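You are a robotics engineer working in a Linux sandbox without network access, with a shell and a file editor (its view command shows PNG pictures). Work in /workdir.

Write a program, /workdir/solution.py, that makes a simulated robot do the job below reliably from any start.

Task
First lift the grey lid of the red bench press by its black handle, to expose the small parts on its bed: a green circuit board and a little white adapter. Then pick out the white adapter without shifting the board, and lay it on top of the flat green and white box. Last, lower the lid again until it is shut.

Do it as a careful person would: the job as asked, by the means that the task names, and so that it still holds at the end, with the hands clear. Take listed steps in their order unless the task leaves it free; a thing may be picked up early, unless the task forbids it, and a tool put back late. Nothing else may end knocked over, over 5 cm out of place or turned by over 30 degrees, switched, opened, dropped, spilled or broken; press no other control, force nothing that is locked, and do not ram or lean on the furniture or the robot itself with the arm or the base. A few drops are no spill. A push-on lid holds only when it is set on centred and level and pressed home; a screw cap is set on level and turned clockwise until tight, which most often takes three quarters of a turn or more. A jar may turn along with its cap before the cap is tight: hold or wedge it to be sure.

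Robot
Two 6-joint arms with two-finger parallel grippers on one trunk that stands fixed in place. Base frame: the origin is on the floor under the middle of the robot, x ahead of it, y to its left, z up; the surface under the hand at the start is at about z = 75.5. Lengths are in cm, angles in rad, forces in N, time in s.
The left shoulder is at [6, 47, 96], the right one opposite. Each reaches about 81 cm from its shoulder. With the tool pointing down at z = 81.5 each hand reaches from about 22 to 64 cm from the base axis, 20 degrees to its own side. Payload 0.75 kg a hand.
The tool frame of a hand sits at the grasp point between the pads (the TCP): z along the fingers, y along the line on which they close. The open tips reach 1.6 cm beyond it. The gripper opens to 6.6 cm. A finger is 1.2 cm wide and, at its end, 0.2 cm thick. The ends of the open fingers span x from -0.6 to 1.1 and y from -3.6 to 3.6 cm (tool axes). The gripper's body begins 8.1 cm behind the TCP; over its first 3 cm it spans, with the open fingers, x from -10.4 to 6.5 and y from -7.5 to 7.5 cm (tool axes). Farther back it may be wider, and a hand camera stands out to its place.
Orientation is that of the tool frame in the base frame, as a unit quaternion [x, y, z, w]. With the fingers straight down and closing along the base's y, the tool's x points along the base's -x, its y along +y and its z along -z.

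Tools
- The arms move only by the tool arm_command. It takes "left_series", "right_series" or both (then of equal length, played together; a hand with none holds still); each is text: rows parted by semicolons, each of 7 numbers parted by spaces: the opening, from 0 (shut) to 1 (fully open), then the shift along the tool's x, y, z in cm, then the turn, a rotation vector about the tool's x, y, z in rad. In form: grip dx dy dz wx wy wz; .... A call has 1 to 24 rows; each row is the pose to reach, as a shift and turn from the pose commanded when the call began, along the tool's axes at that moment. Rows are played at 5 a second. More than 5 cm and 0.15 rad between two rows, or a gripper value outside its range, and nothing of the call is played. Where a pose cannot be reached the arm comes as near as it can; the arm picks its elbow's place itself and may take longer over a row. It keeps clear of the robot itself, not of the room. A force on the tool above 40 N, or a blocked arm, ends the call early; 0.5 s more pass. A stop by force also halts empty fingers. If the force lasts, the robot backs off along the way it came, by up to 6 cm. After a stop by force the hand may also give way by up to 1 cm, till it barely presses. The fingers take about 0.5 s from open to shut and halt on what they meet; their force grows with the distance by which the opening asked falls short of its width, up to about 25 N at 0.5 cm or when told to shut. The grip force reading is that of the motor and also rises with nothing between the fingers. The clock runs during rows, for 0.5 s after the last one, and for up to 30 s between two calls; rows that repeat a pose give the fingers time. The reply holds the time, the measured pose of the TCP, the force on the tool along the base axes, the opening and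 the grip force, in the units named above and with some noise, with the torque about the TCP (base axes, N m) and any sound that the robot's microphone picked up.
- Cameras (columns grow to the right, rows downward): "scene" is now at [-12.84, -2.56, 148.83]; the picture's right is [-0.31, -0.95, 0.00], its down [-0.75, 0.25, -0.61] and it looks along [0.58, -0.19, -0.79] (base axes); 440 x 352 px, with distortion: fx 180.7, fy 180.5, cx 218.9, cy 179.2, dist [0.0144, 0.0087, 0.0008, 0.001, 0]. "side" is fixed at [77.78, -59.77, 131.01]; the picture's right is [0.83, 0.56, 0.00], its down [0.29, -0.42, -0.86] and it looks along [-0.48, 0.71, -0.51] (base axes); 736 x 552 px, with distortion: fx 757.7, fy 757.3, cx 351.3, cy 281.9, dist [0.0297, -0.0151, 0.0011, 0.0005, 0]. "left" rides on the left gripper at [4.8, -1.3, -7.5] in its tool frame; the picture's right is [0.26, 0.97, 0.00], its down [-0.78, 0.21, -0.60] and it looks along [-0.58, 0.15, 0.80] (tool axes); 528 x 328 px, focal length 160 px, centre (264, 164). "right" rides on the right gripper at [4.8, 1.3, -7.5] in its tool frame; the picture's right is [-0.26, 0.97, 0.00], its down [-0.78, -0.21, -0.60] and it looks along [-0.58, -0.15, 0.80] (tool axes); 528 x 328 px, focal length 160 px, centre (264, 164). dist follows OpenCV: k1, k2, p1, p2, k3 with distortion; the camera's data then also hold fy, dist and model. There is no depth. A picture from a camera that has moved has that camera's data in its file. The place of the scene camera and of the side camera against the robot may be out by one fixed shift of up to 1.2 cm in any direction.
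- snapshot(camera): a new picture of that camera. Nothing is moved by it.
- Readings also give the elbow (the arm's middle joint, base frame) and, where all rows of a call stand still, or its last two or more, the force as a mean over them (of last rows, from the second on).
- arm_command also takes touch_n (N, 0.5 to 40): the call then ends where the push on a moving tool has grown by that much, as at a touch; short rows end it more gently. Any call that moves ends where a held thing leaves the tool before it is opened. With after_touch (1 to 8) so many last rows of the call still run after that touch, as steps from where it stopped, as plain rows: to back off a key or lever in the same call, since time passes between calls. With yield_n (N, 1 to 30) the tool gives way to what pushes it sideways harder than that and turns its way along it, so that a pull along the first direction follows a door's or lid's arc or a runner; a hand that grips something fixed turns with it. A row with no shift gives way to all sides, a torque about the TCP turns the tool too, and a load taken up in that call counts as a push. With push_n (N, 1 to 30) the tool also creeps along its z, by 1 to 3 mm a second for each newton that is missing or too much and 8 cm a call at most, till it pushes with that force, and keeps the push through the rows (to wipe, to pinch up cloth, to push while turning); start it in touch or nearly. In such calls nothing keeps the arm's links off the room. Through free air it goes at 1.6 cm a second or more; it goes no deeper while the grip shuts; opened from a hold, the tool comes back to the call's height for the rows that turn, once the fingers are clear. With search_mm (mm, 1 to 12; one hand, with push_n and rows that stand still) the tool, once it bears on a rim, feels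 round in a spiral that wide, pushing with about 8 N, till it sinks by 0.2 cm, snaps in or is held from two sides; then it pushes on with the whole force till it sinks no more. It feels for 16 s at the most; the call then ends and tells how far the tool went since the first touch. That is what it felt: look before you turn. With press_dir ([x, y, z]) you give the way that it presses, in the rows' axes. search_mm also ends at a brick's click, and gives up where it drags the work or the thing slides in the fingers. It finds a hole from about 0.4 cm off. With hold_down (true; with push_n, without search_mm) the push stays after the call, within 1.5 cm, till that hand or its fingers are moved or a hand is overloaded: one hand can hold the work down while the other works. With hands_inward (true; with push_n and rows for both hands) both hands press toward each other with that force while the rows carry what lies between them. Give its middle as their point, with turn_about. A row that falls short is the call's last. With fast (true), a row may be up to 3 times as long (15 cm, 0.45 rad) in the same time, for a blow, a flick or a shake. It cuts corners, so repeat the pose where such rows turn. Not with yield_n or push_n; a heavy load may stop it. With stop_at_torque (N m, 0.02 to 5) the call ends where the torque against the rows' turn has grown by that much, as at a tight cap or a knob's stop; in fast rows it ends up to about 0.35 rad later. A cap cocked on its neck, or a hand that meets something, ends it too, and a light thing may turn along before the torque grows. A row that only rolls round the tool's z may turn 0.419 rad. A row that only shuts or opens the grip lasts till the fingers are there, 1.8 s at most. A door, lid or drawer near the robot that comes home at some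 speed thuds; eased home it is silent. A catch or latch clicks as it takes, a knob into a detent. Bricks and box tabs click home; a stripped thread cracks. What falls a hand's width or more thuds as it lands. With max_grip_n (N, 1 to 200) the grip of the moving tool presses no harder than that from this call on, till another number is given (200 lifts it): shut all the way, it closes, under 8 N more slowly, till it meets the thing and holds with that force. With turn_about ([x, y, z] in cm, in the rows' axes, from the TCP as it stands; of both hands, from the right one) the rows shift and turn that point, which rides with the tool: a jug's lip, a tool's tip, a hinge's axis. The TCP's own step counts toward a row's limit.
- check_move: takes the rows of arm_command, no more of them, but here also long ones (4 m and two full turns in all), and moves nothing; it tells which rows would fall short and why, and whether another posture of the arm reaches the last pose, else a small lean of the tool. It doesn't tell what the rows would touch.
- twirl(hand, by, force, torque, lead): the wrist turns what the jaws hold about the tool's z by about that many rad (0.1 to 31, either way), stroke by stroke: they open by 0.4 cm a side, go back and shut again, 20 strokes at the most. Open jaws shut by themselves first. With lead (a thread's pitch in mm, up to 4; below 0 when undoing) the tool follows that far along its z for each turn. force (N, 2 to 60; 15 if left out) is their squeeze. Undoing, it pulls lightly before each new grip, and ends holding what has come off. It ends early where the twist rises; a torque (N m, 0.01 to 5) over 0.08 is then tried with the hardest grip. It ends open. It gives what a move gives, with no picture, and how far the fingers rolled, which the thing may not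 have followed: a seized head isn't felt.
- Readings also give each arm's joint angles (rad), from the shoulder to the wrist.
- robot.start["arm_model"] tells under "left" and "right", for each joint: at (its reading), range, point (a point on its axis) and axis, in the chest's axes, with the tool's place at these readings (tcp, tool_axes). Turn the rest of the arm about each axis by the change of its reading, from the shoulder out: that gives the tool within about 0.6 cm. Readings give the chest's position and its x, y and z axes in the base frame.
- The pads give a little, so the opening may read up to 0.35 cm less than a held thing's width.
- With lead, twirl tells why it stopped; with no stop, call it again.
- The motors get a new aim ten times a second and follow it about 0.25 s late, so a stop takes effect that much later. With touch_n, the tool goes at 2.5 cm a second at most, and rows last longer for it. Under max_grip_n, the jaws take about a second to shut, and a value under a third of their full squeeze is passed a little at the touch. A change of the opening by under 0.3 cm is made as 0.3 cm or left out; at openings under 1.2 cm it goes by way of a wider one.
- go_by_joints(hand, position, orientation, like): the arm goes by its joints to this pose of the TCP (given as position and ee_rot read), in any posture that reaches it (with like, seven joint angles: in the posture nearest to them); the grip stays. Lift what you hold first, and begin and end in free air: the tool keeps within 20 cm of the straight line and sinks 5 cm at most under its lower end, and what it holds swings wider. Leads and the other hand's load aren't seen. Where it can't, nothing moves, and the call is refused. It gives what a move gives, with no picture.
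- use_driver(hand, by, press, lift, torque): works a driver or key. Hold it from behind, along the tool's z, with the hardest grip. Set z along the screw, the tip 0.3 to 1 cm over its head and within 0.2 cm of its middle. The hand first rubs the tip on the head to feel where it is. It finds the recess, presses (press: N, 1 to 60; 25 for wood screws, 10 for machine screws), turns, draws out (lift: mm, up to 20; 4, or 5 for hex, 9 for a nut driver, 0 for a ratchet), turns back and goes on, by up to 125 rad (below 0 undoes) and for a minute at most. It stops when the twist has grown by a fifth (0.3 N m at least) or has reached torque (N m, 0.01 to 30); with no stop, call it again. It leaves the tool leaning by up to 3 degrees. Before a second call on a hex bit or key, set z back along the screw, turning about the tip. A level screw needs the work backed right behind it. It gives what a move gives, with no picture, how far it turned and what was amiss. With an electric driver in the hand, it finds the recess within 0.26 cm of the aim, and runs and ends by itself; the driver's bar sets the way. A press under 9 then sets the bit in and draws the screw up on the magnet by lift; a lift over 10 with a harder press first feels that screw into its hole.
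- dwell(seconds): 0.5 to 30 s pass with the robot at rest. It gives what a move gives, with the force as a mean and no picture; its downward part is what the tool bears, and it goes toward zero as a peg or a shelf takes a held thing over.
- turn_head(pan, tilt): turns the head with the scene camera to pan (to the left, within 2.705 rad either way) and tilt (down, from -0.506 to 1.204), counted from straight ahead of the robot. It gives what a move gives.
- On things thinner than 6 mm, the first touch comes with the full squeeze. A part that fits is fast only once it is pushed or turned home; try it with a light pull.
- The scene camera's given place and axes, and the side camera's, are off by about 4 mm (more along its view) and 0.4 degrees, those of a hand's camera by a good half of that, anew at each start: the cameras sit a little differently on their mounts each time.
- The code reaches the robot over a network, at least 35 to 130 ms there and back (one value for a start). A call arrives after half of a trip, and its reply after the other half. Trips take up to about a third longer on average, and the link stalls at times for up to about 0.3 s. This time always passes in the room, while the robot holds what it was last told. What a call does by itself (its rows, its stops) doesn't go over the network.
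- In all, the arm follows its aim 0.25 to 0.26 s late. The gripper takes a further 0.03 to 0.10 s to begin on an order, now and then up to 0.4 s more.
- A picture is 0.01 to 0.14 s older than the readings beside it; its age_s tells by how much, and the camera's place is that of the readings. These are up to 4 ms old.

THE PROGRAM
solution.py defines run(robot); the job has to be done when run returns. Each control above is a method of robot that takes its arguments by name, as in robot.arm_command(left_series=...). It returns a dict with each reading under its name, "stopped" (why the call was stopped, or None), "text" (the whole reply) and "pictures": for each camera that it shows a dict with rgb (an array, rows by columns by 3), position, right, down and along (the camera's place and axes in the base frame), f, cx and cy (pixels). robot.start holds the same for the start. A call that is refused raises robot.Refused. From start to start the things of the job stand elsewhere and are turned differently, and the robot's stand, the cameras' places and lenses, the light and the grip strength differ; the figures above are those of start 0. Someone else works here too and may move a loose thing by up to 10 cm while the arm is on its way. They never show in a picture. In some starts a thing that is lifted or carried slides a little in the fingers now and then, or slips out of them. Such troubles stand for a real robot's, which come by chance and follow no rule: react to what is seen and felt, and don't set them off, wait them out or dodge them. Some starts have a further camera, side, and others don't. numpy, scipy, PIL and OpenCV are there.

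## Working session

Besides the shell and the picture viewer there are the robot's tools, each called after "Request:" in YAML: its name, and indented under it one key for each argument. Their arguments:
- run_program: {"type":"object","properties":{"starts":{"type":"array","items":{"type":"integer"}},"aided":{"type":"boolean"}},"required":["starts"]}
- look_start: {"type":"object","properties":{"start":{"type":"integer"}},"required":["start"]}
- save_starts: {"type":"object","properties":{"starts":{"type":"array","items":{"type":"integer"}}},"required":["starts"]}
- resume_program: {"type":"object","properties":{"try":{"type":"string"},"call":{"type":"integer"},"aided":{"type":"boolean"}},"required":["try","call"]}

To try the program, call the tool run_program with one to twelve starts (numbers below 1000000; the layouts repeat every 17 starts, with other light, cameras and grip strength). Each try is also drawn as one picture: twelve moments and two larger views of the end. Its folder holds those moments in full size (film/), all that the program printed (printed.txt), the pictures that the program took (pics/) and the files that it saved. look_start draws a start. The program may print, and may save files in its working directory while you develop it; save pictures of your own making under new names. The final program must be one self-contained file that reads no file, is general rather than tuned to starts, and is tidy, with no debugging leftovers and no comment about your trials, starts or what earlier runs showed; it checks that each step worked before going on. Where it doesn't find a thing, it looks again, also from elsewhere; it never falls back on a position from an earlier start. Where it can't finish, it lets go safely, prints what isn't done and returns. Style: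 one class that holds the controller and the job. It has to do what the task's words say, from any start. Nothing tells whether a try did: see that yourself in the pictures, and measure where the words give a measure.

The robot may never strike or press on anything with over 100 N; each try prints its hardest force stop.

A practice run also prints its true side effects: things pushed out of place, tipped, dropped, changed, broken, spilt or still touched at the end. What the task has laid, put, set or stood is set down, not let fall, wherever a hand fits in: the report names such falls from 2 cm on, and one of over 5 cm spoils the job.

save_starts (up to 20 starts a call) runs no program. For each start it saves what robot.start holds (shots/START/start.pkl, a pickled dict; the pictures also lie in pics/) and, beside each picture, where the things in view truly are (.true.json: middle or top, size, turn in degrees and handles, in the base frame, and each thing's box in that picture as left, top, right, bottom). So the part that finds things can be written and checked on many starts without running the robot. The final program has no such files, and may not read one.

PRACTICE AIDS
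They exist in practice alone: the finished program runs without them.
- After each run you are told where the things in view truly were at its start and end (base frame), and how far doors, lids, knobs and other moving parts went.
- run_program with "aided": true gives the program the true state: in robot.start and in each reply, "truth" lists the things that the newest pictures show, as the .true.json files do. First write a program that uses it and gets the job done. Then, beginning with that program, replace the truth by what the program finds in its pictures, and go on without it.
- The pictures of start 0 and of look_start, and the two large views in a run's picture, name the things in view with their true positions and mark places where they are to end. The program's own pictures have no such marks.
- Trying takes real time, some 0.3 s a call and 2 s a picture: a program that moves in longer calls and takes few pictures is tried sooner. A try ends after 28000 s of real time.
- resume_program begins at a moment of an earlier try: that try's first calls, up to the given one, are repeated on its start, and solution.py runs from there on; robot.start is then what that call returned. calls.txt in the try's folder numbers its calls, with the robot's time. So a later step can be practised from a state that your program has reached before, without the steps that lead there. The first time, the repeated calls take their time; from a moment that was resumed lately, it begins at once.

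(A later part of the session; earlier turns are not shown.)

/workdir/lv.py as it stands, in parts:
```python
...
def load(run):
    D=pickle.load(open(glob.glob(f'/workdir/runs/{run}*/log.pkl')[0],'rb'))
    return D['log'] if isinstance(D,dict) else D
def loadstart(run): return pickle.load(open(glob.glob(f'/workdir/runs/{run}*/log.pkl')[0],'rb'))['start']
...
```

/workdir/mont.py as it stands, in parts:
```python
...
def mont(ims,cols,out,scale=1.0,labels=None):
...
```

```bash
cd /workdir && sed -n 760,1070p job.py; cat dev.py; cat solution.py
```

```text
    # ---------------------------------------------------------------- the job: finding the press

    def park(self):
        self.travel(self.tool_pose(np.array([30, -42 * self.arm.side, 106]), -Z, Y, np.zeros(3)))

    def get_ready(self):
        """Take the arm on whose side the press stands, park the other, and calibrate the hand's camera."""
        found = self.press_candidates(self.make_view(self.robot.start["pictures"]["scene"]))
        worker = "left" if found and found[0][0][1] > 0 else "right"
        for hand in sorted(self.arms, key=lambda name: name == worker):
            self.arm = self.arms[hand]
            if hand != worker or not found:
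                self.park()
        if found:
            self.press = found[0]
            self.travel(self.lookout(25 * DEG))
        self.calibrate_eye(self.hand_view())
        self.survey(self.SHUT)

    def survey(self, *lids):
        """Look at the whole press from above and return that view. Search anew if it is not where it was."""
        arm = self.arm
        for place in self.places_of_press():
            if place is not self.press:
                self.press, arm.fixes = place, []
            for lean in np.array([35, 20]) * DEG:
                if self.joints_for(self.lookout(lean)) is not None:
                    if self.ease([self.lookout(lean)]) > -0.3:
                        self.travel(self.lookout(lean))
                        view = self.hand_view()
                        if self.see_press(view, *lids):
                            return view
        raise Unfinished("the press is not to be seen")

    def places_of_press(self):
        if self.press is not None:
            yield self.press
            yield self.press[0].copy(), self.press[1]
        self.park()
        for pan in (-0.3 * self.arm.side, 0.3 * self.arm.side):
            self.robot.turn_head(pan=pan, tilt=0.9)
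            yield from self.press_candidates(self.scene_view())[:2]

    # ---------------------------------------------------------------- the job: the lid

    def reach_in(self, pose, opening):
        """Bring the open fingers to a pose on the press, looking on the way. True if they got there."""
        self.arm.opening = opening
        self.travel(self.backed(pose, 8))
        if not self.look():
            return False
        self.travel(self.backed(pose, 2.6))
        self.settle(self.backed(pose, 2.6))
        if not self.look():
            self.travel(self.backed(pose, 8))
            return False
        self.settle(self.backed(pose, 2.6), 0.12)
        self.move(pose, pace=1.0)
        self.settle(pose)
        return True

    def let_go(self, opening):
        self.set_fingers(opening)
        self.travel(self.backed(self.true_pose(), 4), pace=1.0)
        self.travel(self.backed(self.true_pose(), 4))

    def open_lid(self):
        for _ in range(4):
            if self.lid < 1:
                self.lift_handle()
            else:
                self.swing_by_strip(self.OPEN - 3 * DEG)
            self.survey(self.OPEN, self.UPRIGHT, self.SHUT)
            if self.lid > self.OPEN - 10 * DEG:
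                return
        raise Unfinished("the lid does not stay open")

    def lift_handle(self):
        """Lift the lid by its handle till it is past its balance, from where it sinks onto its stop.

        The hand leans forwards as far as reach demands. The more it leans, the shallower it must hold
        the bar at the top, or the near finger would wedge against the lid's edge.
        """
        arm, top, halfway = self.arm, 93 * DEG, 58 * DEG

        def room(lean):
            return np.clip((118 * DEG - top - lean) * 7.4 - 0.25, -0.3, 0.7)

        def grip(lid, depth):
            return self.handle_pose(lid, lean, depth)

        lean = self.choose(np.arange(8, 29) * DEG, lambda l: [self.handle_pose(0, l, 0.8), self.handle_pose(top, l, room(l))])
        depth = room(lean)
        if not self.reach_in(grip(0, 0.8), 3.0):
            return
        self.set_fingers(0, max_grip_n=10)
        if abs(arm.gap - 2 * self.BAR_RADIUS) < 0.35:
            self.move(*[grip(lid, 0.8) for lid in self.arc(0, halfway)], pace=1.2)
        if abs(arm.gap - 2 * self.BAR_RADIUS) > 0.35:
            return self.let_go(3.0)
        self.look(self.bar_in_hand()[0])
        self.set_fingers(1.4)
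        self.settle(grip(halfway, depth + 0.15), 0.1)
        self.set_fingers(0.8, max_grip_n=4)
        aim = 80 * DEG
        self.move(*[grip(lid, depth + 0.1) for lid in self.arc(halfway, aim)], pace=0.8)
        for _ in range(3):
            self.look(self.bar_in_hand()[0])
            lacking = top - self.bar_in_hand()[0]
            if lacking < 1.5 * DEG:
                break
            last, aim = aim, min(aim + lacking, top + 4 * DEG)
            if self.move(*[grip(lid, depth) for lid in self.arc(last, aim)], pace=0.5):
                break
        arm.opening = 1.5
        for back in (0, 0.6, 1.2, 3.5):
            self.move(chain(grip(aim, depth - back), (-0.25 * arm.side * Y, np.eye(3))), pace=0.4, hold=2)
        self.travel(grip(aim, -7))

    def swing_by_strip(self, goal):
        """Swing the raised lid to an angle. Behind it the handle is out of reach, so hold its outer strip."""
        arm, start = self.arm, self.lid
        lean = self.choose(np.arange(20, 46, 5) * DEG,
                           lambda l: [self.strip_pose(lid, l) for lid in np.linspace(start, goal, 3)], 0.15)
        if not self.reach_in(self.strip_pose(start, lean), 3.3):
            return
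        self.set_fingers(0, max_grip_n=200)
        stages = [(goal, 0.5)] if goal > start else [(60 * DEG, 1.2), (30 * DEG, 1.0), (13 * DEG, 0.5), (goal, 0.12)]
        for end, pace in stages:
            if abs(arm.gap - self.STRIP_WIDTH) > 0.35:
                break
            self.move(*[self.strip_pose(lid, lean) for lid in self.arc(start, end)], pace=pace)
            if 20 * DEG < end < start:
                self.look(end, spread=0.06)
            start = end
        self.let_go(3.2)

    def shut_lid(self):
        for _ in range(4):
            self.survey(self.OPEN, self.UPRIGHT, self.SHUT)
            if self.lid < 1.5 * DEG:
                return
            self.swing_by_strip(-4 * DEG)
        raise Unfinished("the lid does not shut")

    # ---------------------------------------------------------------- the job: the adapter

    def holds_adapter(self):
        return self.arm.opening == 0 and 0.4 < self.arm.gap < 1.5

    def overlook(self, point, distance):
        """A view of a point on the desk from this far above it."""
        def pose(option):
            axes = turn(Z * (self.bearing(point) + option[0])) @ turn(-Y * option[1])
            return self.tool_pose(point, axes @ -Z, axes @ Y, np.array([2.3, 0, distance]))

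        options = [(twist, lean * DEG) for lean in (20, 10, 35, 0, 50) for twist in (0, -0.5, 0.5)]
        self.travel(pose(self.choose([o for o in options if self.has_room(pose(o))], lambda o: [pose(o)])))
        return self.hand_view()

    def find_adapter(self):
        """Look for the adapter where it was last, then on the bed, then over the desk in front of the press."""
        if self.adapter and self.adapter.on != "press":
            if self.see_adapter(self.overlook(self.adapter.foot, 12), self.adapter.foot, 10):
                return
        for _ in range(2):
            view = self.survey(self.lid)
            if self.see_adapter(view, self.press[0] + self.press[1] @ (-6, 0, self.BED_Z), 11):
                return
            for x, y in ((-17, 0), (-27, 0), (-27, -14), (-17, -14), (-17, 14), (-27, 14)):
                point = self.press[0] + self.press[1] @ (x, y, self.DESK_Z)
                point[0] = max(point[0], self.DECK_X + 8)
                view = self.overlook(point, 14)
                if self.see_adapter(view, point + Z, 11):
                    return
        raise Unfinished("the adapter is not to be seen")

    def pick_adapter(self):
        """Pinch the adapter across its width and raise it a little. Returns the hand's lean, or None."""
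        arm = self.arm

        def heading(near):
            return near + (self.adapter.yaw - near + np.pi / 2) % np.pi - np.pi / 2

        def pose():
            return self.pinch_pose(self.adapter.foot, heading(towards), lean)

        first = heading(self.bearing(self.adapter.foot))
        options = [(towards, lean * DEG) for towards in (first, first - np.pi, first + np.pi)
                   for lean in (20, 25, 30, 15, 35, 10, 40, 0, 45, -10, -20)]
        options = [o for o in options if self.has_room(self.pinch_pose(self.adapter.foot, *o))]
        towards, lean = self.choose(options, lambda o: [self.pinch_pose(self.adapter.foot, *o)], 0.1)
        arm.opening = 2.6
        for back in (8, 2.2, 2.2):
            self.travel(self.backed(pose(), back))
            if back < 3:
                self.settle(self.backed(pose(), back))
            view, expected = self.hand_view(), self.adapter.foot
            if self.adapter.on == "press":
                self.see_press(view, self.lid)
            if not self.see_adapter(view, expected, 4):
                self.travel(self.backed(pose(), 9))
                return None
            if back < 3 and np.linalg.norm(self.adapter.foot - expected) < 0.4:
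                break
        self.settle(self.backed(pose(), 2.2), 0.12)
        self.move(self.backed(pose(), 0.6), pace=1.0)
        self.settle(self.backed(pose(), 0.6))
        if self.adapter.on == "press":
            self.move(pose(), pace=0.4)
            self.settle(pose(), 0.1, tries=2)
        else:
            self.lower_to_touch(pose())
        self.set_fingers(0, max_grip_n=15)
        if self.holds_adapter():
            grasp = self.true_pose()
            lifted = self.raised(grasp, self.CARRY_HEIGHT - self.adapter.foot[2])
            self.travel(lifted, pace=0.8)
            self.settle(lifted, 0.5, tries=2)
        if self.holds_adapter():
            return lean
        self.let_go(2.6)
        return None

    def lower_to_touch(self, pose):
        """Lower the hand towards a pose, and past it if need be, until it rests on something. True if so."""
        heights = [self.true_pose()[0][2] - pose[0][2]]
        for height in np.arange(heights[0] - 0.3, -3.2, -0.3):
            self.move(self.raised(pose, height), pace=0.4)
            heights.append(self.true_pose()[0][2] - pose[0][2])
            if heights[-1] < min(1.2, heights[0] - 0.2) and heights[-1] > max(heights[-3:]) - 0.2 and len(heights) > 3:
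                self.last_heights = heights
                return heights[-1] > -1.2
        return False

    def find_box(self):
        for pan in (None, -0.3, 0.3):
            if pan is not None:
                self.robot.turn_head(pan=pan, tilt=1.0)
            if self.see_box(self.scene_view(), np.array([35, 0]), 48):
                return True
        return False

    def carry_to_box(self, lean):
        """Carry the adapter low over the desk till the box is seen under it. Returns the pose that lays it down."""
        for _ in range(4):
            middle = self.box[0]
            options = [(self.bearing(middle) + twist, lean + more * DEG)
                       for more in (0, -5, 5, -10, 10, -15, 15, -20, 20) for twist in (0, -0.4, 0.4)]
            options = [o for o in options if self.has_room(self.pinch_pose(middle, *o))]
            pose = self.pinch_pose(middle, *self.choose(options, lambda o: [self.pinch_pose(middle, *o)], 0.1))
            if not self.glide(self.raised(pose, self.CARRY_HEIGHT - middle[2])):
                return None
            if not (self.see_box(self.hand_view(), middle, 18) or self.find_box()):
                break
            if np.linalg.norm(self.box[0] - middle) < 2:
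                return pose[0] + self.box[0] - middle, pose[1]
        raise Unfinished("the box is not to be seen")

    def glide(self, goal):
        """Move level in short stretches, turning the hand on the way. True if the adapter is still held."""
        start = self.true_pose()
        way = offset(goal, start)
        count = int(np.linalg.norm(way[:3]) / 8) + 1
        for stretch in range(count):
            shares = (stretch + np.arange(1, 5) / 4) / count
            poses = [shifted(start, way * np.r_[[share] * 3, [share ** 2] * 3]) for share in shares]
            self.travel(*poses, pace=1.6)
            if not self.holds_adapter():
                self.adapter.foot, self.adapter.on = np.r_[poses[1][0][:2], self.DESK], "desk"
                return False
            self.settle(poses[-1], 0.6, tries=1)
        return self.holds_adapter()

    def move_adapter(self):
        for _ in range(6):
            self.find_adapter()
            if self.adapter.on == "box":
                return
            lean = self.pick_adapter()
            if lean is None:
                continue
            if not self.find_box():
                raise Unfinished("the box is not to be seen")
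            pose = self.carry_to_box(lean)
            if pose is not None:
                self.lower_to_touch(pose)
                self.adapter.foot, self.adapter.on = self.box[0], "box"
            self.let_go(2.4)
        raise Unfinished("the adapter does not get onto the box")

    def run(self):
        steps = [("find the press", self.get_ready), ("lift the lid", self.open_lid),
                 ("lay the adapter on the box", self.move_adapter), ("shut the lid", self.shut_lid)]
        for done, (_, step) in enumerate(steps):
            try:
                step()
            except (Unfinished, self.robot.Refused) as reason:
                print(f"Stopped, as {reason}. Not done: " + ", ".join(name for name, _ in steps[done:]) + ".")
                self.let_go(3.0)
                return
        print("Done: the adapter lies on the box and the lid is shut.")


def run(robot):
    PressJob(robot).run()
import pickle,time,numpy as np
class Proxy:
    """records every call; dev only"""
    def __init__(s,robot): s.r=robot;s.start=robot.start;s.Refused=robot.Refused;s.log=[];s.job=None;s.truth={}; s.note(robot.start)
    def note(s,r):
        for t in r.get('truth') or []: s.truth[t['name']]=t
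    def __getattr__(s,name):
        def call(**kw):
            r=getattr(s.r,name)(**kw);s.note(r)
            d={k:v for k,v in r.items() if k not in('pictures','truth')};d['call']=name;d['kw']=kw;d['tag']=getattr(s,'tag_','')if 'tag_' in s.__dict__ else ''
            d['truth']={t['name']:t for t in r.get('truth') or [] if t['name'] in('press lid','battery box','white usb adapter','green circuit board','bonding press')}
            if r.get('pictures'): d['pictures']={c:dict(p) for c,p in r['pictures'].items()}
            J=s.job
            if J is not None:
                a=J.arm;d['job']=dict(hand=a.hand,aim=a.aim.copy(),command=a.command.copy(),q=a.q.copy(),gap=a.gap,press=J.press,lid=J.lid,eye=a.eye,fixes=list(a.fixes),precision=getattr(a,'precision',None),travel=a.travel,sag=a.sag)
            s.log.append(d);return r
        return call
    def save(s): pickle.dump(dict(start={k:v for k,v in s.start.items()},log=s.log),open('log.pkl','wb'))

import traceback
from job import chain,inverse,turn,DEG,Y
np.set_printoptions(precision=2,suppress=True,linewidth=170)
def traced(robot,cls,body=None,setup=None):
    """runs the job with a trace written to trace.txt"""
    R=Proxy(robot)
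    if setup: J=setup(R)
    else: J=cls(R)
    R.job=J;out=open('trace.txt','w');stack=[]
    def last():
        return ([d for d in R.log if 't' in d and d['t'] is not None] or [{'t':0}])[-1]
    def tr(n,k='centre'): return R.truth.get(n,{}).get(k)
    def note(name,res):
        a=J.arm;d=last();x=''
        if name=='see_press': x='q %s lid %.1f true %s'%(J.last_fit and round(J.last_fit.quality,2),J.lid/DEG,tr('press lid','now'))
        if name=='see_press' and stack and 'lift_handle' in stack and a.gap<1.6: b=J.bar_in_hand();x+=' hand %.1f d %.2f'%(b[0]/DEG,b[1])
        if name=='see_box': x='s %.2f %s true %s'%(getattr(J,'last_score',0),J.box and J.box[0],tr('battery box'))
        if name=='see_adapter': x='s %.2f %s true %s %s'%(getattr(J,'last_score',0),J.adapter and (J.adapter.foot,round(J.adapter.yaw/DEG),J.adapter.on),tr('white usb adapter'),tr('white usb adapter','yaw'))
        if name=='lower_to_touch': x=np.array(getattr(J,'last_heights',[]))
        if name in('settle',): x='%.2f'%res
        if name=='choose': x=np.round(np.array(res)/DEG)
        if name in('settle','travel','set_fingers'):
            p=J.true_pose();x='%s tip %s gap %.2f'%(x,p[0]+p[1]@J.TIP,a.gap)
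        F=np.linalg.norm(d.get(a.hand+'_wrist_force',[0]))
        print('%3d %5.1f %-14s %-14s %s %s el %.2f F %.0f'%(len(R.log)-1,d['t'],stack[-1] if stack else '',name,res if isinstance(res,(bool,np.bool_)) else '',x,a.q[2],F),file=out)
    def wrap(name,quiet):
        f=getattr(J,name)
        def g(*a,**k):
            if quiet: stack.append(name);R.tag_=name
            try: res=f(*a,**k)
            finally:
                if quiet: stack.pop();R.tag_=stack[-1] if stack else ''
            if not quiet: note(name,res)
            return res
        setattr(J,name,g)
    for n in 'see_press see_box see_adapter lower_to_touch settle choose travel set_fingers calibrate_eye'.split(): wrap(n,False)
    for n in 'survey lift_handle swing_by_strip find_adapter pick_adapter carry_to_box let_go find_box'.split(): wrap(n,True)
    try: (body(R,J) if body else J.run())
    except Exception: traceback.print_exc(file=sys.stdout)
    finally:
        ev=[(i,d['tag'],d.get('heard') or '',(d.get('stopped') or '')[30:52],'REACH' if 'out of reach' in d.get('text','') else '') for i,d in enumerate(R.log) if d.get('heard') or d.get('stopped') or 'out of reach' in d.get('text','')]
        print('calls',len(R.log),'t',last()['t'],' | '.join(' '.join(map(str,e)).strip() for e in ev));out.close();R.save()
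import sys
import sys
sys.path.insert(0,'/workdir')
from job import *
import dev
def run(robot): dev.traced(robot,PressJob)
```

```bash
cd /workdir && ls runs && ls runs/012_start21 runs/012_start9 && cat runs/012_start21/trace.txt | head -70; cat lv.py mont.py ov.py ta.py jd.py
```

```text
002_start3
003_start6
004_start2
004_start4
005_start12
006_start12
007_start4
007_start7
008_start12
008_start15
009_start12
009_start15
010_start2
010_start3
010_start4
011_start7
012_start21
012_start6
012_start8
012_start9
013_start21
runs/012_start21:
calls.txt
film
film.png
log.pkl
pics
printed.txt
solution.py
trace.txt

runs/012_start9:
calls.txt
film
film.png
log.pkl
pics
printed.txt
solution.py
trace.txt
  0   6.1                travel           tip [ 29.73  41.98 104.29] gap 6.60 el 1.96 F 12
  1   8.3                travel           tip [ 54.85 -14.48  93.98] gap 6.60 el 1.07 F 24
  2   8.3                calibrate_eye  True  el 1.07 F 24
  3   9.3 survey         travel           tip [ 52.41 -14.14  92.74] gap 6.60 el 1.38 F 23
  4   9.3 survey         see_press      True q 0.84 lid -0.9 true -0.7 el 1.38 F 23
  4   9.3 lift_handle    choose          28.0 el 1.38 F 23
  5  14.2 lift_handle    travel           tip [ 53.31 -18.75  88.63] gap 2.99 el 1.72 F 20
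  6  14.2 lift_handle    see_press      True q 0.93 lid -1.1 true -0.7 el 1.72 F 20
  7  15.8 lift_handle    travel           tip [ 55.5  -16.52  84.36] gap 2.99 el 1.59 F 16
  7  15.8 lift_handle    settle          0.15 tip [ 55.5  -16.52  84.36] gap 2.99 el 1.59 F 16
  8  15.8 lift_handle    see_press      True q 0.91 lid -0.7 true -0.7 el 1.59 F 16
  8  15.8 lift_handle    settle          0.07 tip [ 55.55 -16.44  84.36] gap 2.99 el 1.59 F 16
  9  17.5 lift_handle    settle          0.11 tip [ 56.63 -15.21  82.25] gap 2.99 el 1.52 F 19
 10  20.1 lift_handle    set_fingers      tip [ 56.6  -14.96  82.13] gap 0.99 el 1.51 F 6
 13  23.5 lift_handle    see_press      True q 0.8 lid 56.3 true 56.8 hand 55.6 d 0.53 el 1.10 F 31
 14  25.3 lift_handle    set_fingers      tip [ 63.32 -15.05  87.67] gap 1.45 el 1.10 F 24
 18  28.5 lift_handle    settle          0.58 tip [ 63.31 -15.96  87.73] gap 1.41 el 1.12 F 5
 19  29.9 lift_handle    set_fingers      tip [ 63.22 -15.91  87.58] gap 0.79 el 1.12 F 7
 21  32.0 lift_handle    see_press      False q 0.35 lid 56.3 true -0.7 hand 80.4 d -0.78 el 0.87 F 31
 23  34.2 lift_handle    see_press      False q None lid 56.3 true -0.7 hand 94.7 d -1.12 el 0.69 F 37
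 30  43.8 lift_handle    travel           tip [ 65.94 -19.33  93.82] gap 1.50 el 0.95 F 31
 31  47.2 survey         travel           tip [ 52.45 -14.36  93.07] gap 1.50 el 1.39 F 24
 32  47.2 survey         see_press      True q 0.85 lid -0.8 true -0.7 el 1.39 F 24
 32  47.2 lift_handle    choose          28.0 el 1.39 F 24
 33  53.0 lift_handle    travel           tip [ 53.21 -18.85  88.5 ] gap 2.99 el 1.71 F 19
 34  53.0 lift_handle    see_press      True q 0.92 lid -1.0 true -0.7 el 1.70 F 19
 35  54.5 lift_handle    travel           tip [ 55.65 -16.42  84.99] gap 2.99 el 1.59 F 16
 39  57.7 lift_handle    settle          0.12 tip [ 55.72 -16.37  84.36] gap 2.99 el 1.57 F 19
 40  57.7 lift_handle    see_press      True q 0.89 lid -0.8 true -0.7 el 1.57 F 19
 41  59.0 lift_handle    settle          0.09 tip [ 55.67 -16.4   84.37] gap 2.99 el 1.57 F 17
 45  62.5 lift_handle    settle          0.12 tip [ 56.78 -15.14  82.32] gap 2.99 el 1.51 F 19
 46  65.2 lift_handle    set_fingers      tip [ 56.63 -14.93  82.06] gap 0.99 el 1.50 F 18
 48  67.8 lift_handle    see_press      True q 0.81 lid 55.1 true 55.8 hand 54.5 d 0.71 el 1.09 F 30
 49  69.4 lift_handle    set_fingers      tip [ 63.24 -15.11  87.51] gap 1.47 el 1.09 F 23
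 53  72.6 lift_handle    settle          0.59 tip [ 63.73 -16.21  88.7 ] gap 1.47 el 1.10 F 13
 54  73.9 lift_handle    set_fingers      tip [ 64.15 -16.01  90.49] gap 0.84 el 1.09 F 9
 56  76.1 lift_handle    see_press      False q 0.41 lid 55.1 true -0.7 hand 90.6 d -3.38 el 0.85 F 32
 58  77.3 lift_handle    see_press      False q 0.31 lid 55.1 true -0.7 hand 92.3 d -3.21 el 0.83 F 33
 63  84.7 lift_handle    travel           tip [ 64.26 -19.15  93.56] gap 1.54 el 1.06 F 28
 64  88.1 survey         travel           tip [ 52.37 -14.3   92.69] gap 1.54 el 1.39 F 20
 65  88.1 survey         see_press      True q 0.83 lid -0.7 true -0.7 el 1.38 F 20
 65  88.1 lift_handle    choose          28.0 el 1.38 F 20
 66  93.8 lift_handle    travel           tip [ 53.21 -18.99  88.42] gap 3.04 el 1.71 F 20
 67  93.8 lift_handle    see_press      True q 0.93 lid -1.0 true -0.7 el 1.71 F 20
 68  95.4 lift_handle    travel           tip [ 55.54 -16.49  84.81] gap 3.04 el 1.59 F 17
 69  96.2 lift_handle    settle          0.08 tip [ 55.71 -16.45  84.34] gap 3.04 el 1.59 F 18
 70  96.2 lift_handle    see_press      True q 0.9 lid -0.8 true -0.7 el 1.59 F 18
 74  99.7 lift_handle    settle          0.14 tip [ 55.6  -16.34  84.22] gap 3.04 el 1.58 F 14
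 77 102.4 lift_handle    settle          0.14 tip [ 56.71 -15.28  82.17] gap 3.04 el 1.51 F 11
 78 105.0 lift_handle    set_fingers      tip [ 56.52 -15.05  82.11] gap 0.99 el 1.50 F 18
 80 107.6 lift_handle    see_press      True q 0.8 lid 54.7 true 55.3 hand 54.0 d 0.90 el 1.09 F 33
 81 109.4 lift_handle    set_fingers      tip [ 63.22 -15.18  87.45] gap 1.45 el 1.09 F 30
 85 112.4 lift_handle    settle          0.38 tip [ 63.51 -16.29  88.29] gap 1.45 el 1.10 F 23
 86 113.8 lift_handle    set_fingers      tip [ 63.97 -16.44  89.97] gap 0.86 el 1.10 F 20
 88 115.9 lift_handle    see_press      False q 0.41 lid 54.7 true -0.7 hand 90.1 d -3.12 el 0.84 F 31
 90 117.1 lift_handle    see_press      False q 0.31 lid 54.7 true -0.7 hand 92.3 d -3.09 el 0.81 F 33
 95 124.5 lift_handle    travel           tip [ 64.34 -19.39  93.38] gap 1.45 el 1.06 F 27
 96 127.8 survey         travel           tip [ 52.49 -14.4   92.61] gap 1.45 el 1.39 F 23
 97 127.8 survey         see_press      True q 0.84 lid -0.8 true -0.7 el 1.39 F 23
 97 127.8 lift_handle    choose          28.0 el 1.39 F 23
 98 133.6 lift_handle    travel           tip [ 53.23 -18.88  88.61] gap 2.97 el 1.71 F 21
 99 133.6 lift_handle    see_press      True q 0.93 lid -1.1 true -0.7 el 1.71 F 21
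100 135.1 lift_handle    travel           tip [ 55.43 -16.32  84.97] gap 2.97 el 1.60 F 17
101 135.9 lift_handle    settle          0.12 tip [ 55.7  -16.36  84.27] gap 2.97 el 1.59 F 17
102 135.9 lift_handle    see_press      True q 0.9 lid -0.8 true -0.7 el 1.59 F 17
106 139.7 lift_handle    settle          0.20 tip [ 55.45 -16.34  84.18] gap 2.97 el 1.58 F 7
109 142.3 lift_handle    settle          0.13 tip [ 56.75 -15.35  82.23] gap 2.97 el 1.51 F 7
110 144.7 lift_handle    set_fingers      tip [ 56.61 -15.36  82.03] gap 0.99 el 1.52 F 8
112 147.3 lift_handle    see_press      True q 0.82 lid 55.7 true 56.3 hand 54.9 d 0.89 el 1.09 F 31
113 148.9 lift_handle    set_fingers      tip [ 63.4  -15.23  87.53] gap 1.47 el 1.08 F 30
from mont import *
import sys,glob
def load(run):
    D=pickle.load(open(glob.glob(f'/workdir/runs/{run}*/log.pkl')[0],'rb'))
    return D['log'] if isinstance(D,dict) else D
def loadstart(run): return pickle.load(open(glob.glob(f'/workdir/runs/{run}*/log.pkl')[0],'rb'))['start']
def pics(L,cam): return [(d['tag'],d['pictures'][cam]) for d in L if 'pictures' in d and cam in d['pictures']]
import cv2,numpy as np,pickle
def mont(ims,cols,out,scale=1.0,labels=None):
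    ims=[cv2.resize(i,None,fx=scale,fy=scale,interpolation=cv2.INTER_AREA if scale<1 else cv2.INTER_CUBIC) for i in ims]
    h=max(i.shape[0] for i in ims);w=max(i.shape[1] for i in ims)
    rows=(len(ims)+cols-1)//cols
    M=np.zeros((rows*h,cols*w,3),np.uint8)
    for k,i in enumerate(ims):
        r,c=divmod(k,cols);M[r*h:r*h+i.shape[0],c*w:c*w+i.shape[1]]=i
        cv2.putText(M,str(labels[k] if labels else k),(c*w+4,r*h+16),0,0.55,(255,255,0),2)
    cv2.imwrite(out,M[:,:,::-1])
def start(s): return pickle.load(open(f'/workdir/shots/{s}/start.pkl','rb'))
from job import *
from lv import *
import types,copy
np.set_printoptions(precision=2,suppress=True,linewidth=200)
class Fake:
    def __init__(s,st): s.start=st;s.d=None
    def snapshot(s,camera): return s.d
def restore(run,i,L=None,st=None):
    L=L or load(run);st=st or loadstart(run)
    R=Fake(st);J=PressJob(R);d=L[i];j=d['job'];R.d=d
    J.arm=a=J.arms[j['hand']]
    for k in ('aim','command','q','gap','eye','fixes','precision','travel','sag'): setattr(a,k,copy.copy(j[k]))
    J.press=j['press'];J.lid=j['lid']
    return J
def draw(v,fit,scale=3,crop=None):
    im=cv2.resize(np.clip(v.image*1.6,0,255).astype(np.uint8),None,fx=scale,fy=scale,interpolation=cv2.INTER_CUBIC)
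    if fit is not None:
        for p,m in zip(fit.edges.pixels,fit.matched):
            cv2.circle(im,tuple(((p+0.5)*scale).astype(int).tolist()),1,(0,255,0) if m else (255,0,255),-1)
    if crop: im=im[crop[1]*scale:crop[3]*scale,crop[0]*scale:crop[2]*scale]
    return im
from ov import *
import sys
for r in sys.argv[1:]:
    L=load(r);st=loadstart(r);T={}
    for i,d in enumerate(L):
        T.update(d['truth'])
        if 'right' not in d.get('pictures',{}) or d['tag'] not in('open','survey','pick_adapter','find_adapter') or T.get('press lid',{}).get('now',0)<80 or 'white usb adapter' not in T: continue
        J=restore(r,i,L,st);v=J.hand_view();J.lid=J.OPEN
        t=T['white usb adapter'];p=np.array(t['centre'])+J.press[0]-T['press lid']['pivot']-Z*.3
        if p[0]>J.press[0][0]-11: J.see_press(v,J.OPEN,J.UPRIGHT)
        px=J.project(v,p);vis=J.in_sight(v,px[None])[0]
        J.last_score=0;ok=J.see_adapter(v,p,4);sc=J.last_score;a=J.adapter
        if a and vis:
            m=np.zeros(v.hidden.shape,np.uint8);c=np.array([(x,y,z) for x in(-1.9,1.9) for y in(-.9,.9) for z in(0,.7)])@turn(Z*a.yaw).T+a.foot
            cv2.fillConvexPoly(m,cv2.convexHull(J.project(v,c).astype(np.int32)),1);v.image=cv2.inpaint(v.image.astype(np.uint8),m,3,cv2.INPAINT_TELEA).astype(np.float32)
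        o=[];eye=v.pose[0]+v.pose[1]@(0,-4,12)
        for z in(75.5,77.4):
            J.adapter=None;J.last_score=0;J.see_adapter(v,np.r_[eye[:2],z],11);o.append('%.2f %s'%(J.last_score,J.adapter.foot-J.press[0] if J.adapter else ''))
        print(r,i,d['tag'][:6],'vis' if vis else '---','%.2f'%sc,a and (a.foot-p)[:2],a and 'yaw err %d'%((a.yaw/DEG-t['yaw'])%180-90),'other',o)
from ov import *
import sys
def show(r,a,b):
    L=load(r);st=loadstart(r);prev=None;pc=None
    for i in range(a,b):
        d=L[i]
        if 'right_wrist_force' not in d: continue
        J=restore(r,i,L,st)
        q=np.array(d['right_joint angles'])[J.JOINTS];c=d['job']['command']
        if prev is not None: print(i,d['t'],len(d['kw']['right_series'].split(';')),'dc',((c-pc)*1000).round().astype(int),'dq',((q-prev)*1000).round().astype(int),'c-q',((c-q)*1000).round().astype(int),'sag %.3f'%d['job']['sag'],np.array(d['right_wrist_force']).round(),d['right_finger_gap'],d['right_position'][2],d['truth'].get('press lid',{}).get('now'),d.get('heard') or '')
        prev=q;pc=c
if __name__=='__main__':
    show('012_start21',44,56);print();show('012_start9',44,53);print();show('012_start8',86,97)
```

View /workdir/start0/pics/000_side.png

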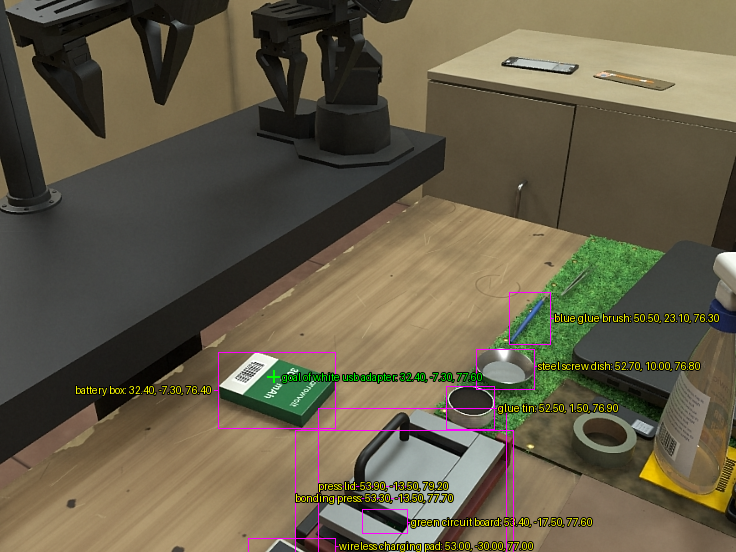

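```bash
cd /workdir && ls -la --time-style=full-iso runs/013_start21 job.py solution.py && cat runs/013_start21/printed.txt | head; cat runs/013_start21/trace.txt 2>/dev/null| head -40; cat runs/013_start21/solution.py | head -60
```

```text
-rw-r--r-- 1 agent agent 54629 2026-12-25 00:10:13.076161970 +0000 job.py
-rw-r--r-- 1 agent agent   113 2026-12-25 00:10:13.056493042 +0000 solution.py

runs/013_start21:
total 1156
drwxr-xr-x  4 agent agent    4096 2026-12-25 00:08:37.100852206 +0000 .
drwxr-xr-x 23 agent agent    4096 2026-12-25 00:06:31.648847620 +0000 ..
-rw-r--r--  1 agent agent    2621 1970-01-01 00:00:00.000000000 +0000 calls.txt
drwxr-xr-x  2 agent agent    4096 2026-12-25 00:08:37.088852205 +0000 film
-rw-r--r--  1 agent agent 1152752 1970-01-01 00:00:00.000000000 +0000 film.png
drwxr-xr-x  2 agent agent    4096 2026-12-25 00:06:32.192054696 +0000 pics
-rw-r--r--  1 agent agent     523 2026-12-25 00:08:28.434959347 +0000 printed.txt
-rw-r--r--  1 agent agent     886 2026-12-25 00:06:31.655429238 +0000 solution.py
1 20 [12 10 10 10  8  8]
1 -20 [-12 -12 -12 -12 -12 -12]
1 -20 [-32 -32 -30 -30 -28 -28]
1 -20 [-38 -36 -36 -36 -34 -33]
1 -20 [-33 -33 -33 -33 -30 -30]
1 -60 [-34 -32 -32 -32 -31 -29]
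1 20 [-9 -9 -9 -9 -9 -9]
1 20 [9 9 9 8 8 8]
1 20 [9 5 5 5 3 3]
1 60 [4 2 2 2 0 0]
import sys
sys.path.insert(0,'/workdir')
from job import *
def run(robot):
    J=PressJob(robot);arm=J.arm
    J.JOINT_PLAY=np.zeros(6);arm.sag=0
    ax=turn(Z*0.5)@turn(-Y*0.4)
    J.move(J.tool_pose(np.array([55,-15,103.]),ax@-Z,ax@Y,J.TIP));J.move(J.tool_pose(np.array([55,-15,98.]),ax@-Z,ax@Y,J.TIP))
    def step(j,d):
        e=np.zeros(6);e[j]=d/1000;out=[]
        J.play([arm.aim+e],pace=1.0);out.append((arm.command-arm.q)[j])
        for k in range(3):
            J.play([],hold=1);out.append((arm.command-arm.q)[j])
        J.read(robot.dwell(seconds=3));out.append((arm.command-arm.q)[j])
        J.set_fingers(1 if arm.opening>2 else 3);out.append((arm.command-arm.q)[j])
        print(j,d,(np.array(out)*1000).round().astype(int))
    for j,ds in ((1,(20,-20,-20,-20,-20,-60,20,20,20,60)),(2,(-30,-10,10,10,30,-10,-10)),(4,(20,-10,-10))):
        for d in ds: step(j,d)
```

```bash
cd /workdir && for r in 011_start7 012_start6 012_start8 012_start9; do echo $r; grep -h "lower_to_touch\|see_adapter\|choose" runs/$r/trace.txt | cut -c1-190; done
```

```text
011_start7
  4   9.2 lift_handle    choose          10.0 el 1.56 F 19
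 33  49.1 find_adapter   see_adapter    True s 0.89 (array([47.3 , -4.7 , 77.48]), 6, 'press') true [48.1, -4.5, 77.8] 90.0 el 1.54 F 16
 33  49.1 pick_adapter   choose          [ 6. 20.] el 1.54 F 16
 35  51.1 pick_adapter   see_adapter    True s 0.98 (array([47.3 , -4.7 , 77.48]), 0, 'press') true [48.1, -4.5, 77.8] 90.0 el 1.17 F 21
 41  56.1 pick_adapter   see_adapter    True s 0.95 (array([47.4 , -4.7 , 77.48]), 174, 'press') true [48.1, -4.5, 77.8] 90.0 el 1.03 F 8
 51  66.5 carry_to_box   choose          [44. 15.] el 0.87 F 9
 65  83.5                lower_to_touch True [ 2.21  2.15  1.75  1.35  1.11  0.89  0.53  0.29 -0.04 -0.02 -0.12] el 2.22 F 21
 68  87.5 find_adapter   choose          [ 0. 20.] el 2.25 F 11
 70  88.3 find_adapter   see_adapter    True s 0.79 (array([ 31.3, -21.3,  77.3]), 36, 'box') true [32.3, -21.2, 77.6] 135.0 el 2.27 F 13
 72  90.9 swing_by_strip choose          20.0 el 1.53 F 16
012_start6
  4   9.9 lift_handle    choose          8.0 el 1.70 F 17
 37  52.1 find_adapter   see_adapter    True s 0.97 (array([49.2 , -8.6 , 77.44]), 0, 'press') true [48.1, -9.5, 77.8] 90.0 el 1.77 F 8
 37  52.1 pick_adapter   choose          [ 0. 20.] el 1.77 F 8
 39  54.2 pick_adapter   see_adapter    True s 1.00 (array([49.2 , -8.7 , 77.44]), 174, 'press') true [48.1, -9.5, 77.8] 90.0 el 1.38 F 19
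 41  55.8 pick_adapter   see_adapter    True s 1.03 (array([49.2 , -8.7 , 77.44]), 0, 'press') true [48.1, -9.5, 77.8] 90.0 el 1.30 F 18
 54  67.8 carry_to_box   choose          [59. 10.] el 1.30 F 6
 67  84.4                lower_to_touch True [2.13 1.7  1.45 1.2  0.99 0.71 0.4  0.22 0.21] el 2.29 F 15
 70  88.1 find_adapter   choose          [ 0. 20.] el 2.27 F 9
 72  89.2 find_adapter   see_adapter    True s 0.81 (array([ 24.1, -17.1,  77.3]), 60, 'box') true [23.1, -18.4, 77.6] 149.0 el 2.39 F 13
 74  91.9 swing_by_strip choose          20.0 el 1.76 F 13
012_start8
  4   9.4 lift_handle    choose          22.0 el 1.34 F 21
 34  49.0 find_adapter   see_adapter    True s 0.95 (array([53.6 , -3.7 , 77.44]), 6, 'press') true [53.1, -4.5, 77.8] 90.0 el 1.38 F 8
 34  49.0 pick_adapter   choose          [ 6. 25.] el 1.38 F 8
 36  51.3 pick_adapter   see_adapter    True s 1.00 (array([53.6 , -3.7 , 77.44]), 0, 'press') true [53.1, -4.5, 77.8] 90.0 el 1.04 F 24
 38  53.0 pick_adapter   see_adapter    True s 0.97 (array([53.7 , -3.7 , 77.44]), 174, 'press') true [53.1, -4.5, 77.8] 90.0 el 0.84 F 26
 52  66.0 carry_to_box   choose          [13. 20.] el 0.58 F 7
 65  80.8                lower_to_touch True [2.2  2.12 1.97 1.65 1.28 0.92 0.63 0.39 0.16 0.21] el 2.07 F 12
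 68  84.7 find_adapter   choose          [ 0. 20.] el 2.12 F 14
 70  86.0 find_adapter   see_adapter    True s 0.58 (array([ 40.7, -22. ,  77.3]), 144, 'box') true [39.5, -22.7, 77.6] 104.0 el 2.09 F 9
 72  88.3 swing_by_strip choose          30.0 el 1.38 F 17
012_start9
  4   8.9 lift_handle    choose          18.0 el 1.28 F 24
 35  48.0 find_adapter   see_adapter    True s 0.94 (array([47.9 ,  1.1 , 77.44]), 174, 'press') true [48.1, 0.5, 77.8] 90.0 el 1.31 F 13
 35  48.0 pick_adapter   choose          [-6. 45.] el 1.31 F 13
 37  50.3 pick_adapter   see_adapter    True s 0.87 (array([48.5 ,  1.  , 77.44]), 162, 'press') true [48.1, 0.5, 77.8] 90.0 el 1.12 F 22
 39  51.9 pick_adapter   see_adapter    True s 0.82 (array([48.6 ,  0.8 , 77.44]), 162, 'press') true [48.1, 0.5, 77.8] 90.0 el 0.65 F 31
 56  68.7 find_adapter   see_adapter    True s 0.99 (array([47.9 ,  1.1 , 77.44]), 0, 'press') true [48.1, 0.5, 77.8] 90.0 el 1.31 F 21
 56  68.7 pick_adapter   choose          [ 0. 30.] el 1.31 F 21
 58  71.4 pick_adapter   see_adapter    True s 1.00 (array([48.  ,  1.  , 77.44]), 6, 'press') true [48.1, 0.5, 77.8] 90.0 el 1.02 F 24
 64  76.0 pick_adapter   see_adapter    True s 0.96 (array([48.  ,  1.  , 77.44]), 0, 'press') true [48.1, 0.5, 77.8] 90.0 el 1.01 F 9
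 75  87.9 find_adapter   see_adapter    True s 0.95 (array([47.9 ,  1.  , 77.44]), 0, 'press') true [48.1, 0.4, 77.8] 90.0 el 1.31 F 22
 75  87.9 pick_adapter   choose          [ 0. 30.] el 1.31 F 22
 77  90.5 pick_adapter   see_adapter    True s 0.96 (array([48.  ,  0.9 , 77.44]), 0, 'press') true [48.1, 0.4, 77.8] 90.0 el 1.03 F 23
 79  92.1 pick_adapter   see_adapter    True s 0.95 (array([48.  ,  0.9 , 77.44]), 0, 'press') true [48.1, 0.4, 77.8] 90.0 el 0.94 F 24
 85  98.7 carry_to_box   choose          [72. 15.] el 0.88 F 10
 89 105.9 find_adapter   choose          [ 0. 20.] el 1.07 F 26
 91 107.9 find_adapter   see_adapter    True s 0.51 (array([47.05, -6.85, 77.44]), 6, 'press') true [37.3, 2.8, 75.8] -106.0 el 1.12 F 27
 91 107.9 pick_adapter   choose          [ 6. 20.] el 1.12 F 27
 93 110.2 pick_adapter   see_adapter    True s 0.38 (array([47.55, -8.75, 77.44]), 144, 'press') true [37.3, 2.8, 75.8] -106.0 el 1.37 F 23
 96 113.3 pick_adapter   see_adapter    False s 0.34 (array([47.55, -8.75, 77.44]), 144, 'press') true [37.3, 2.8, 75.8] -106.0 el 1.04 F 21
 99 116.9 find_adapter   see_adapter    False s 0.32 (array([47.55, -8.75, 77.44]), 144, 'press') true [37.3, 2.8, 75.8] -106.0 el 1.33 F 23
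 99 116.9 find_adapter   choose          [ 0. 20.] el 1.33 F 23
101 120.6 find_adapter   see_adapter    True s 0.67 (array([36.87,  3.41, 75.5 ]), 162, 'desk') true [37.3, 2.8, 75.8] -106.0 el 1.67 F 18
101 120.6 pick_adapter   choose          [162. -20.] el 1.67 F 18
103 125.1 pick_adapter   see_adapter    True s 0.69 (array([36.77,  3.31, 75.5 ]), 168, 'desk') true [37.3, 2.8, 75.8] -106.0 el 0.85 F 29
106 127.2 pick_adapter   see_adapter    True s 0.64 (array([36.77,  3.31, 75.5 ]), 168, 'desk') true [37.3, 2.8, 75.8] -106.0 el 0.98 F 6
114 133.7 pick_adapter   lower_to_touch True [ 0.55  0.24  0.01 -0.08 -0.3  -0.58 -0.74 -0.74] el 0.96 F 16
119 139.6 carry_to_box   choose          [95.  0.] el 0.94 F 6
128 150.8                lower_to_touch True [2.2  2.1  1.77 1.93 1.03 0.79 0.85] el 0.48 F 9
```

```bash
cd /workdir && cat > tv.py <<'EOF'
from ov import *
import sys
ims=[];lab=[]
for r in sys.argv[1:]:
    L=load(r);st=loadstart(r);T={}
    for i,d in enumerate(L):
        T.update(d['truth'])
        if 'right' not in d.get('pictures',{}) or d['tag'] not in('find_adapter','survey') or T.get('press lid',{}).get('now',0)<80: continue
        ims.append(d['pictures']['right']['rgb']);lab.append('%s %d'%(r[-6:],i))
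print(len(ims))
mont(ims[:12],3,'v/a.png',1.0,lab)
EOF
python tv.py 012_start9 012_start8 012_start6
```

```text
15
```

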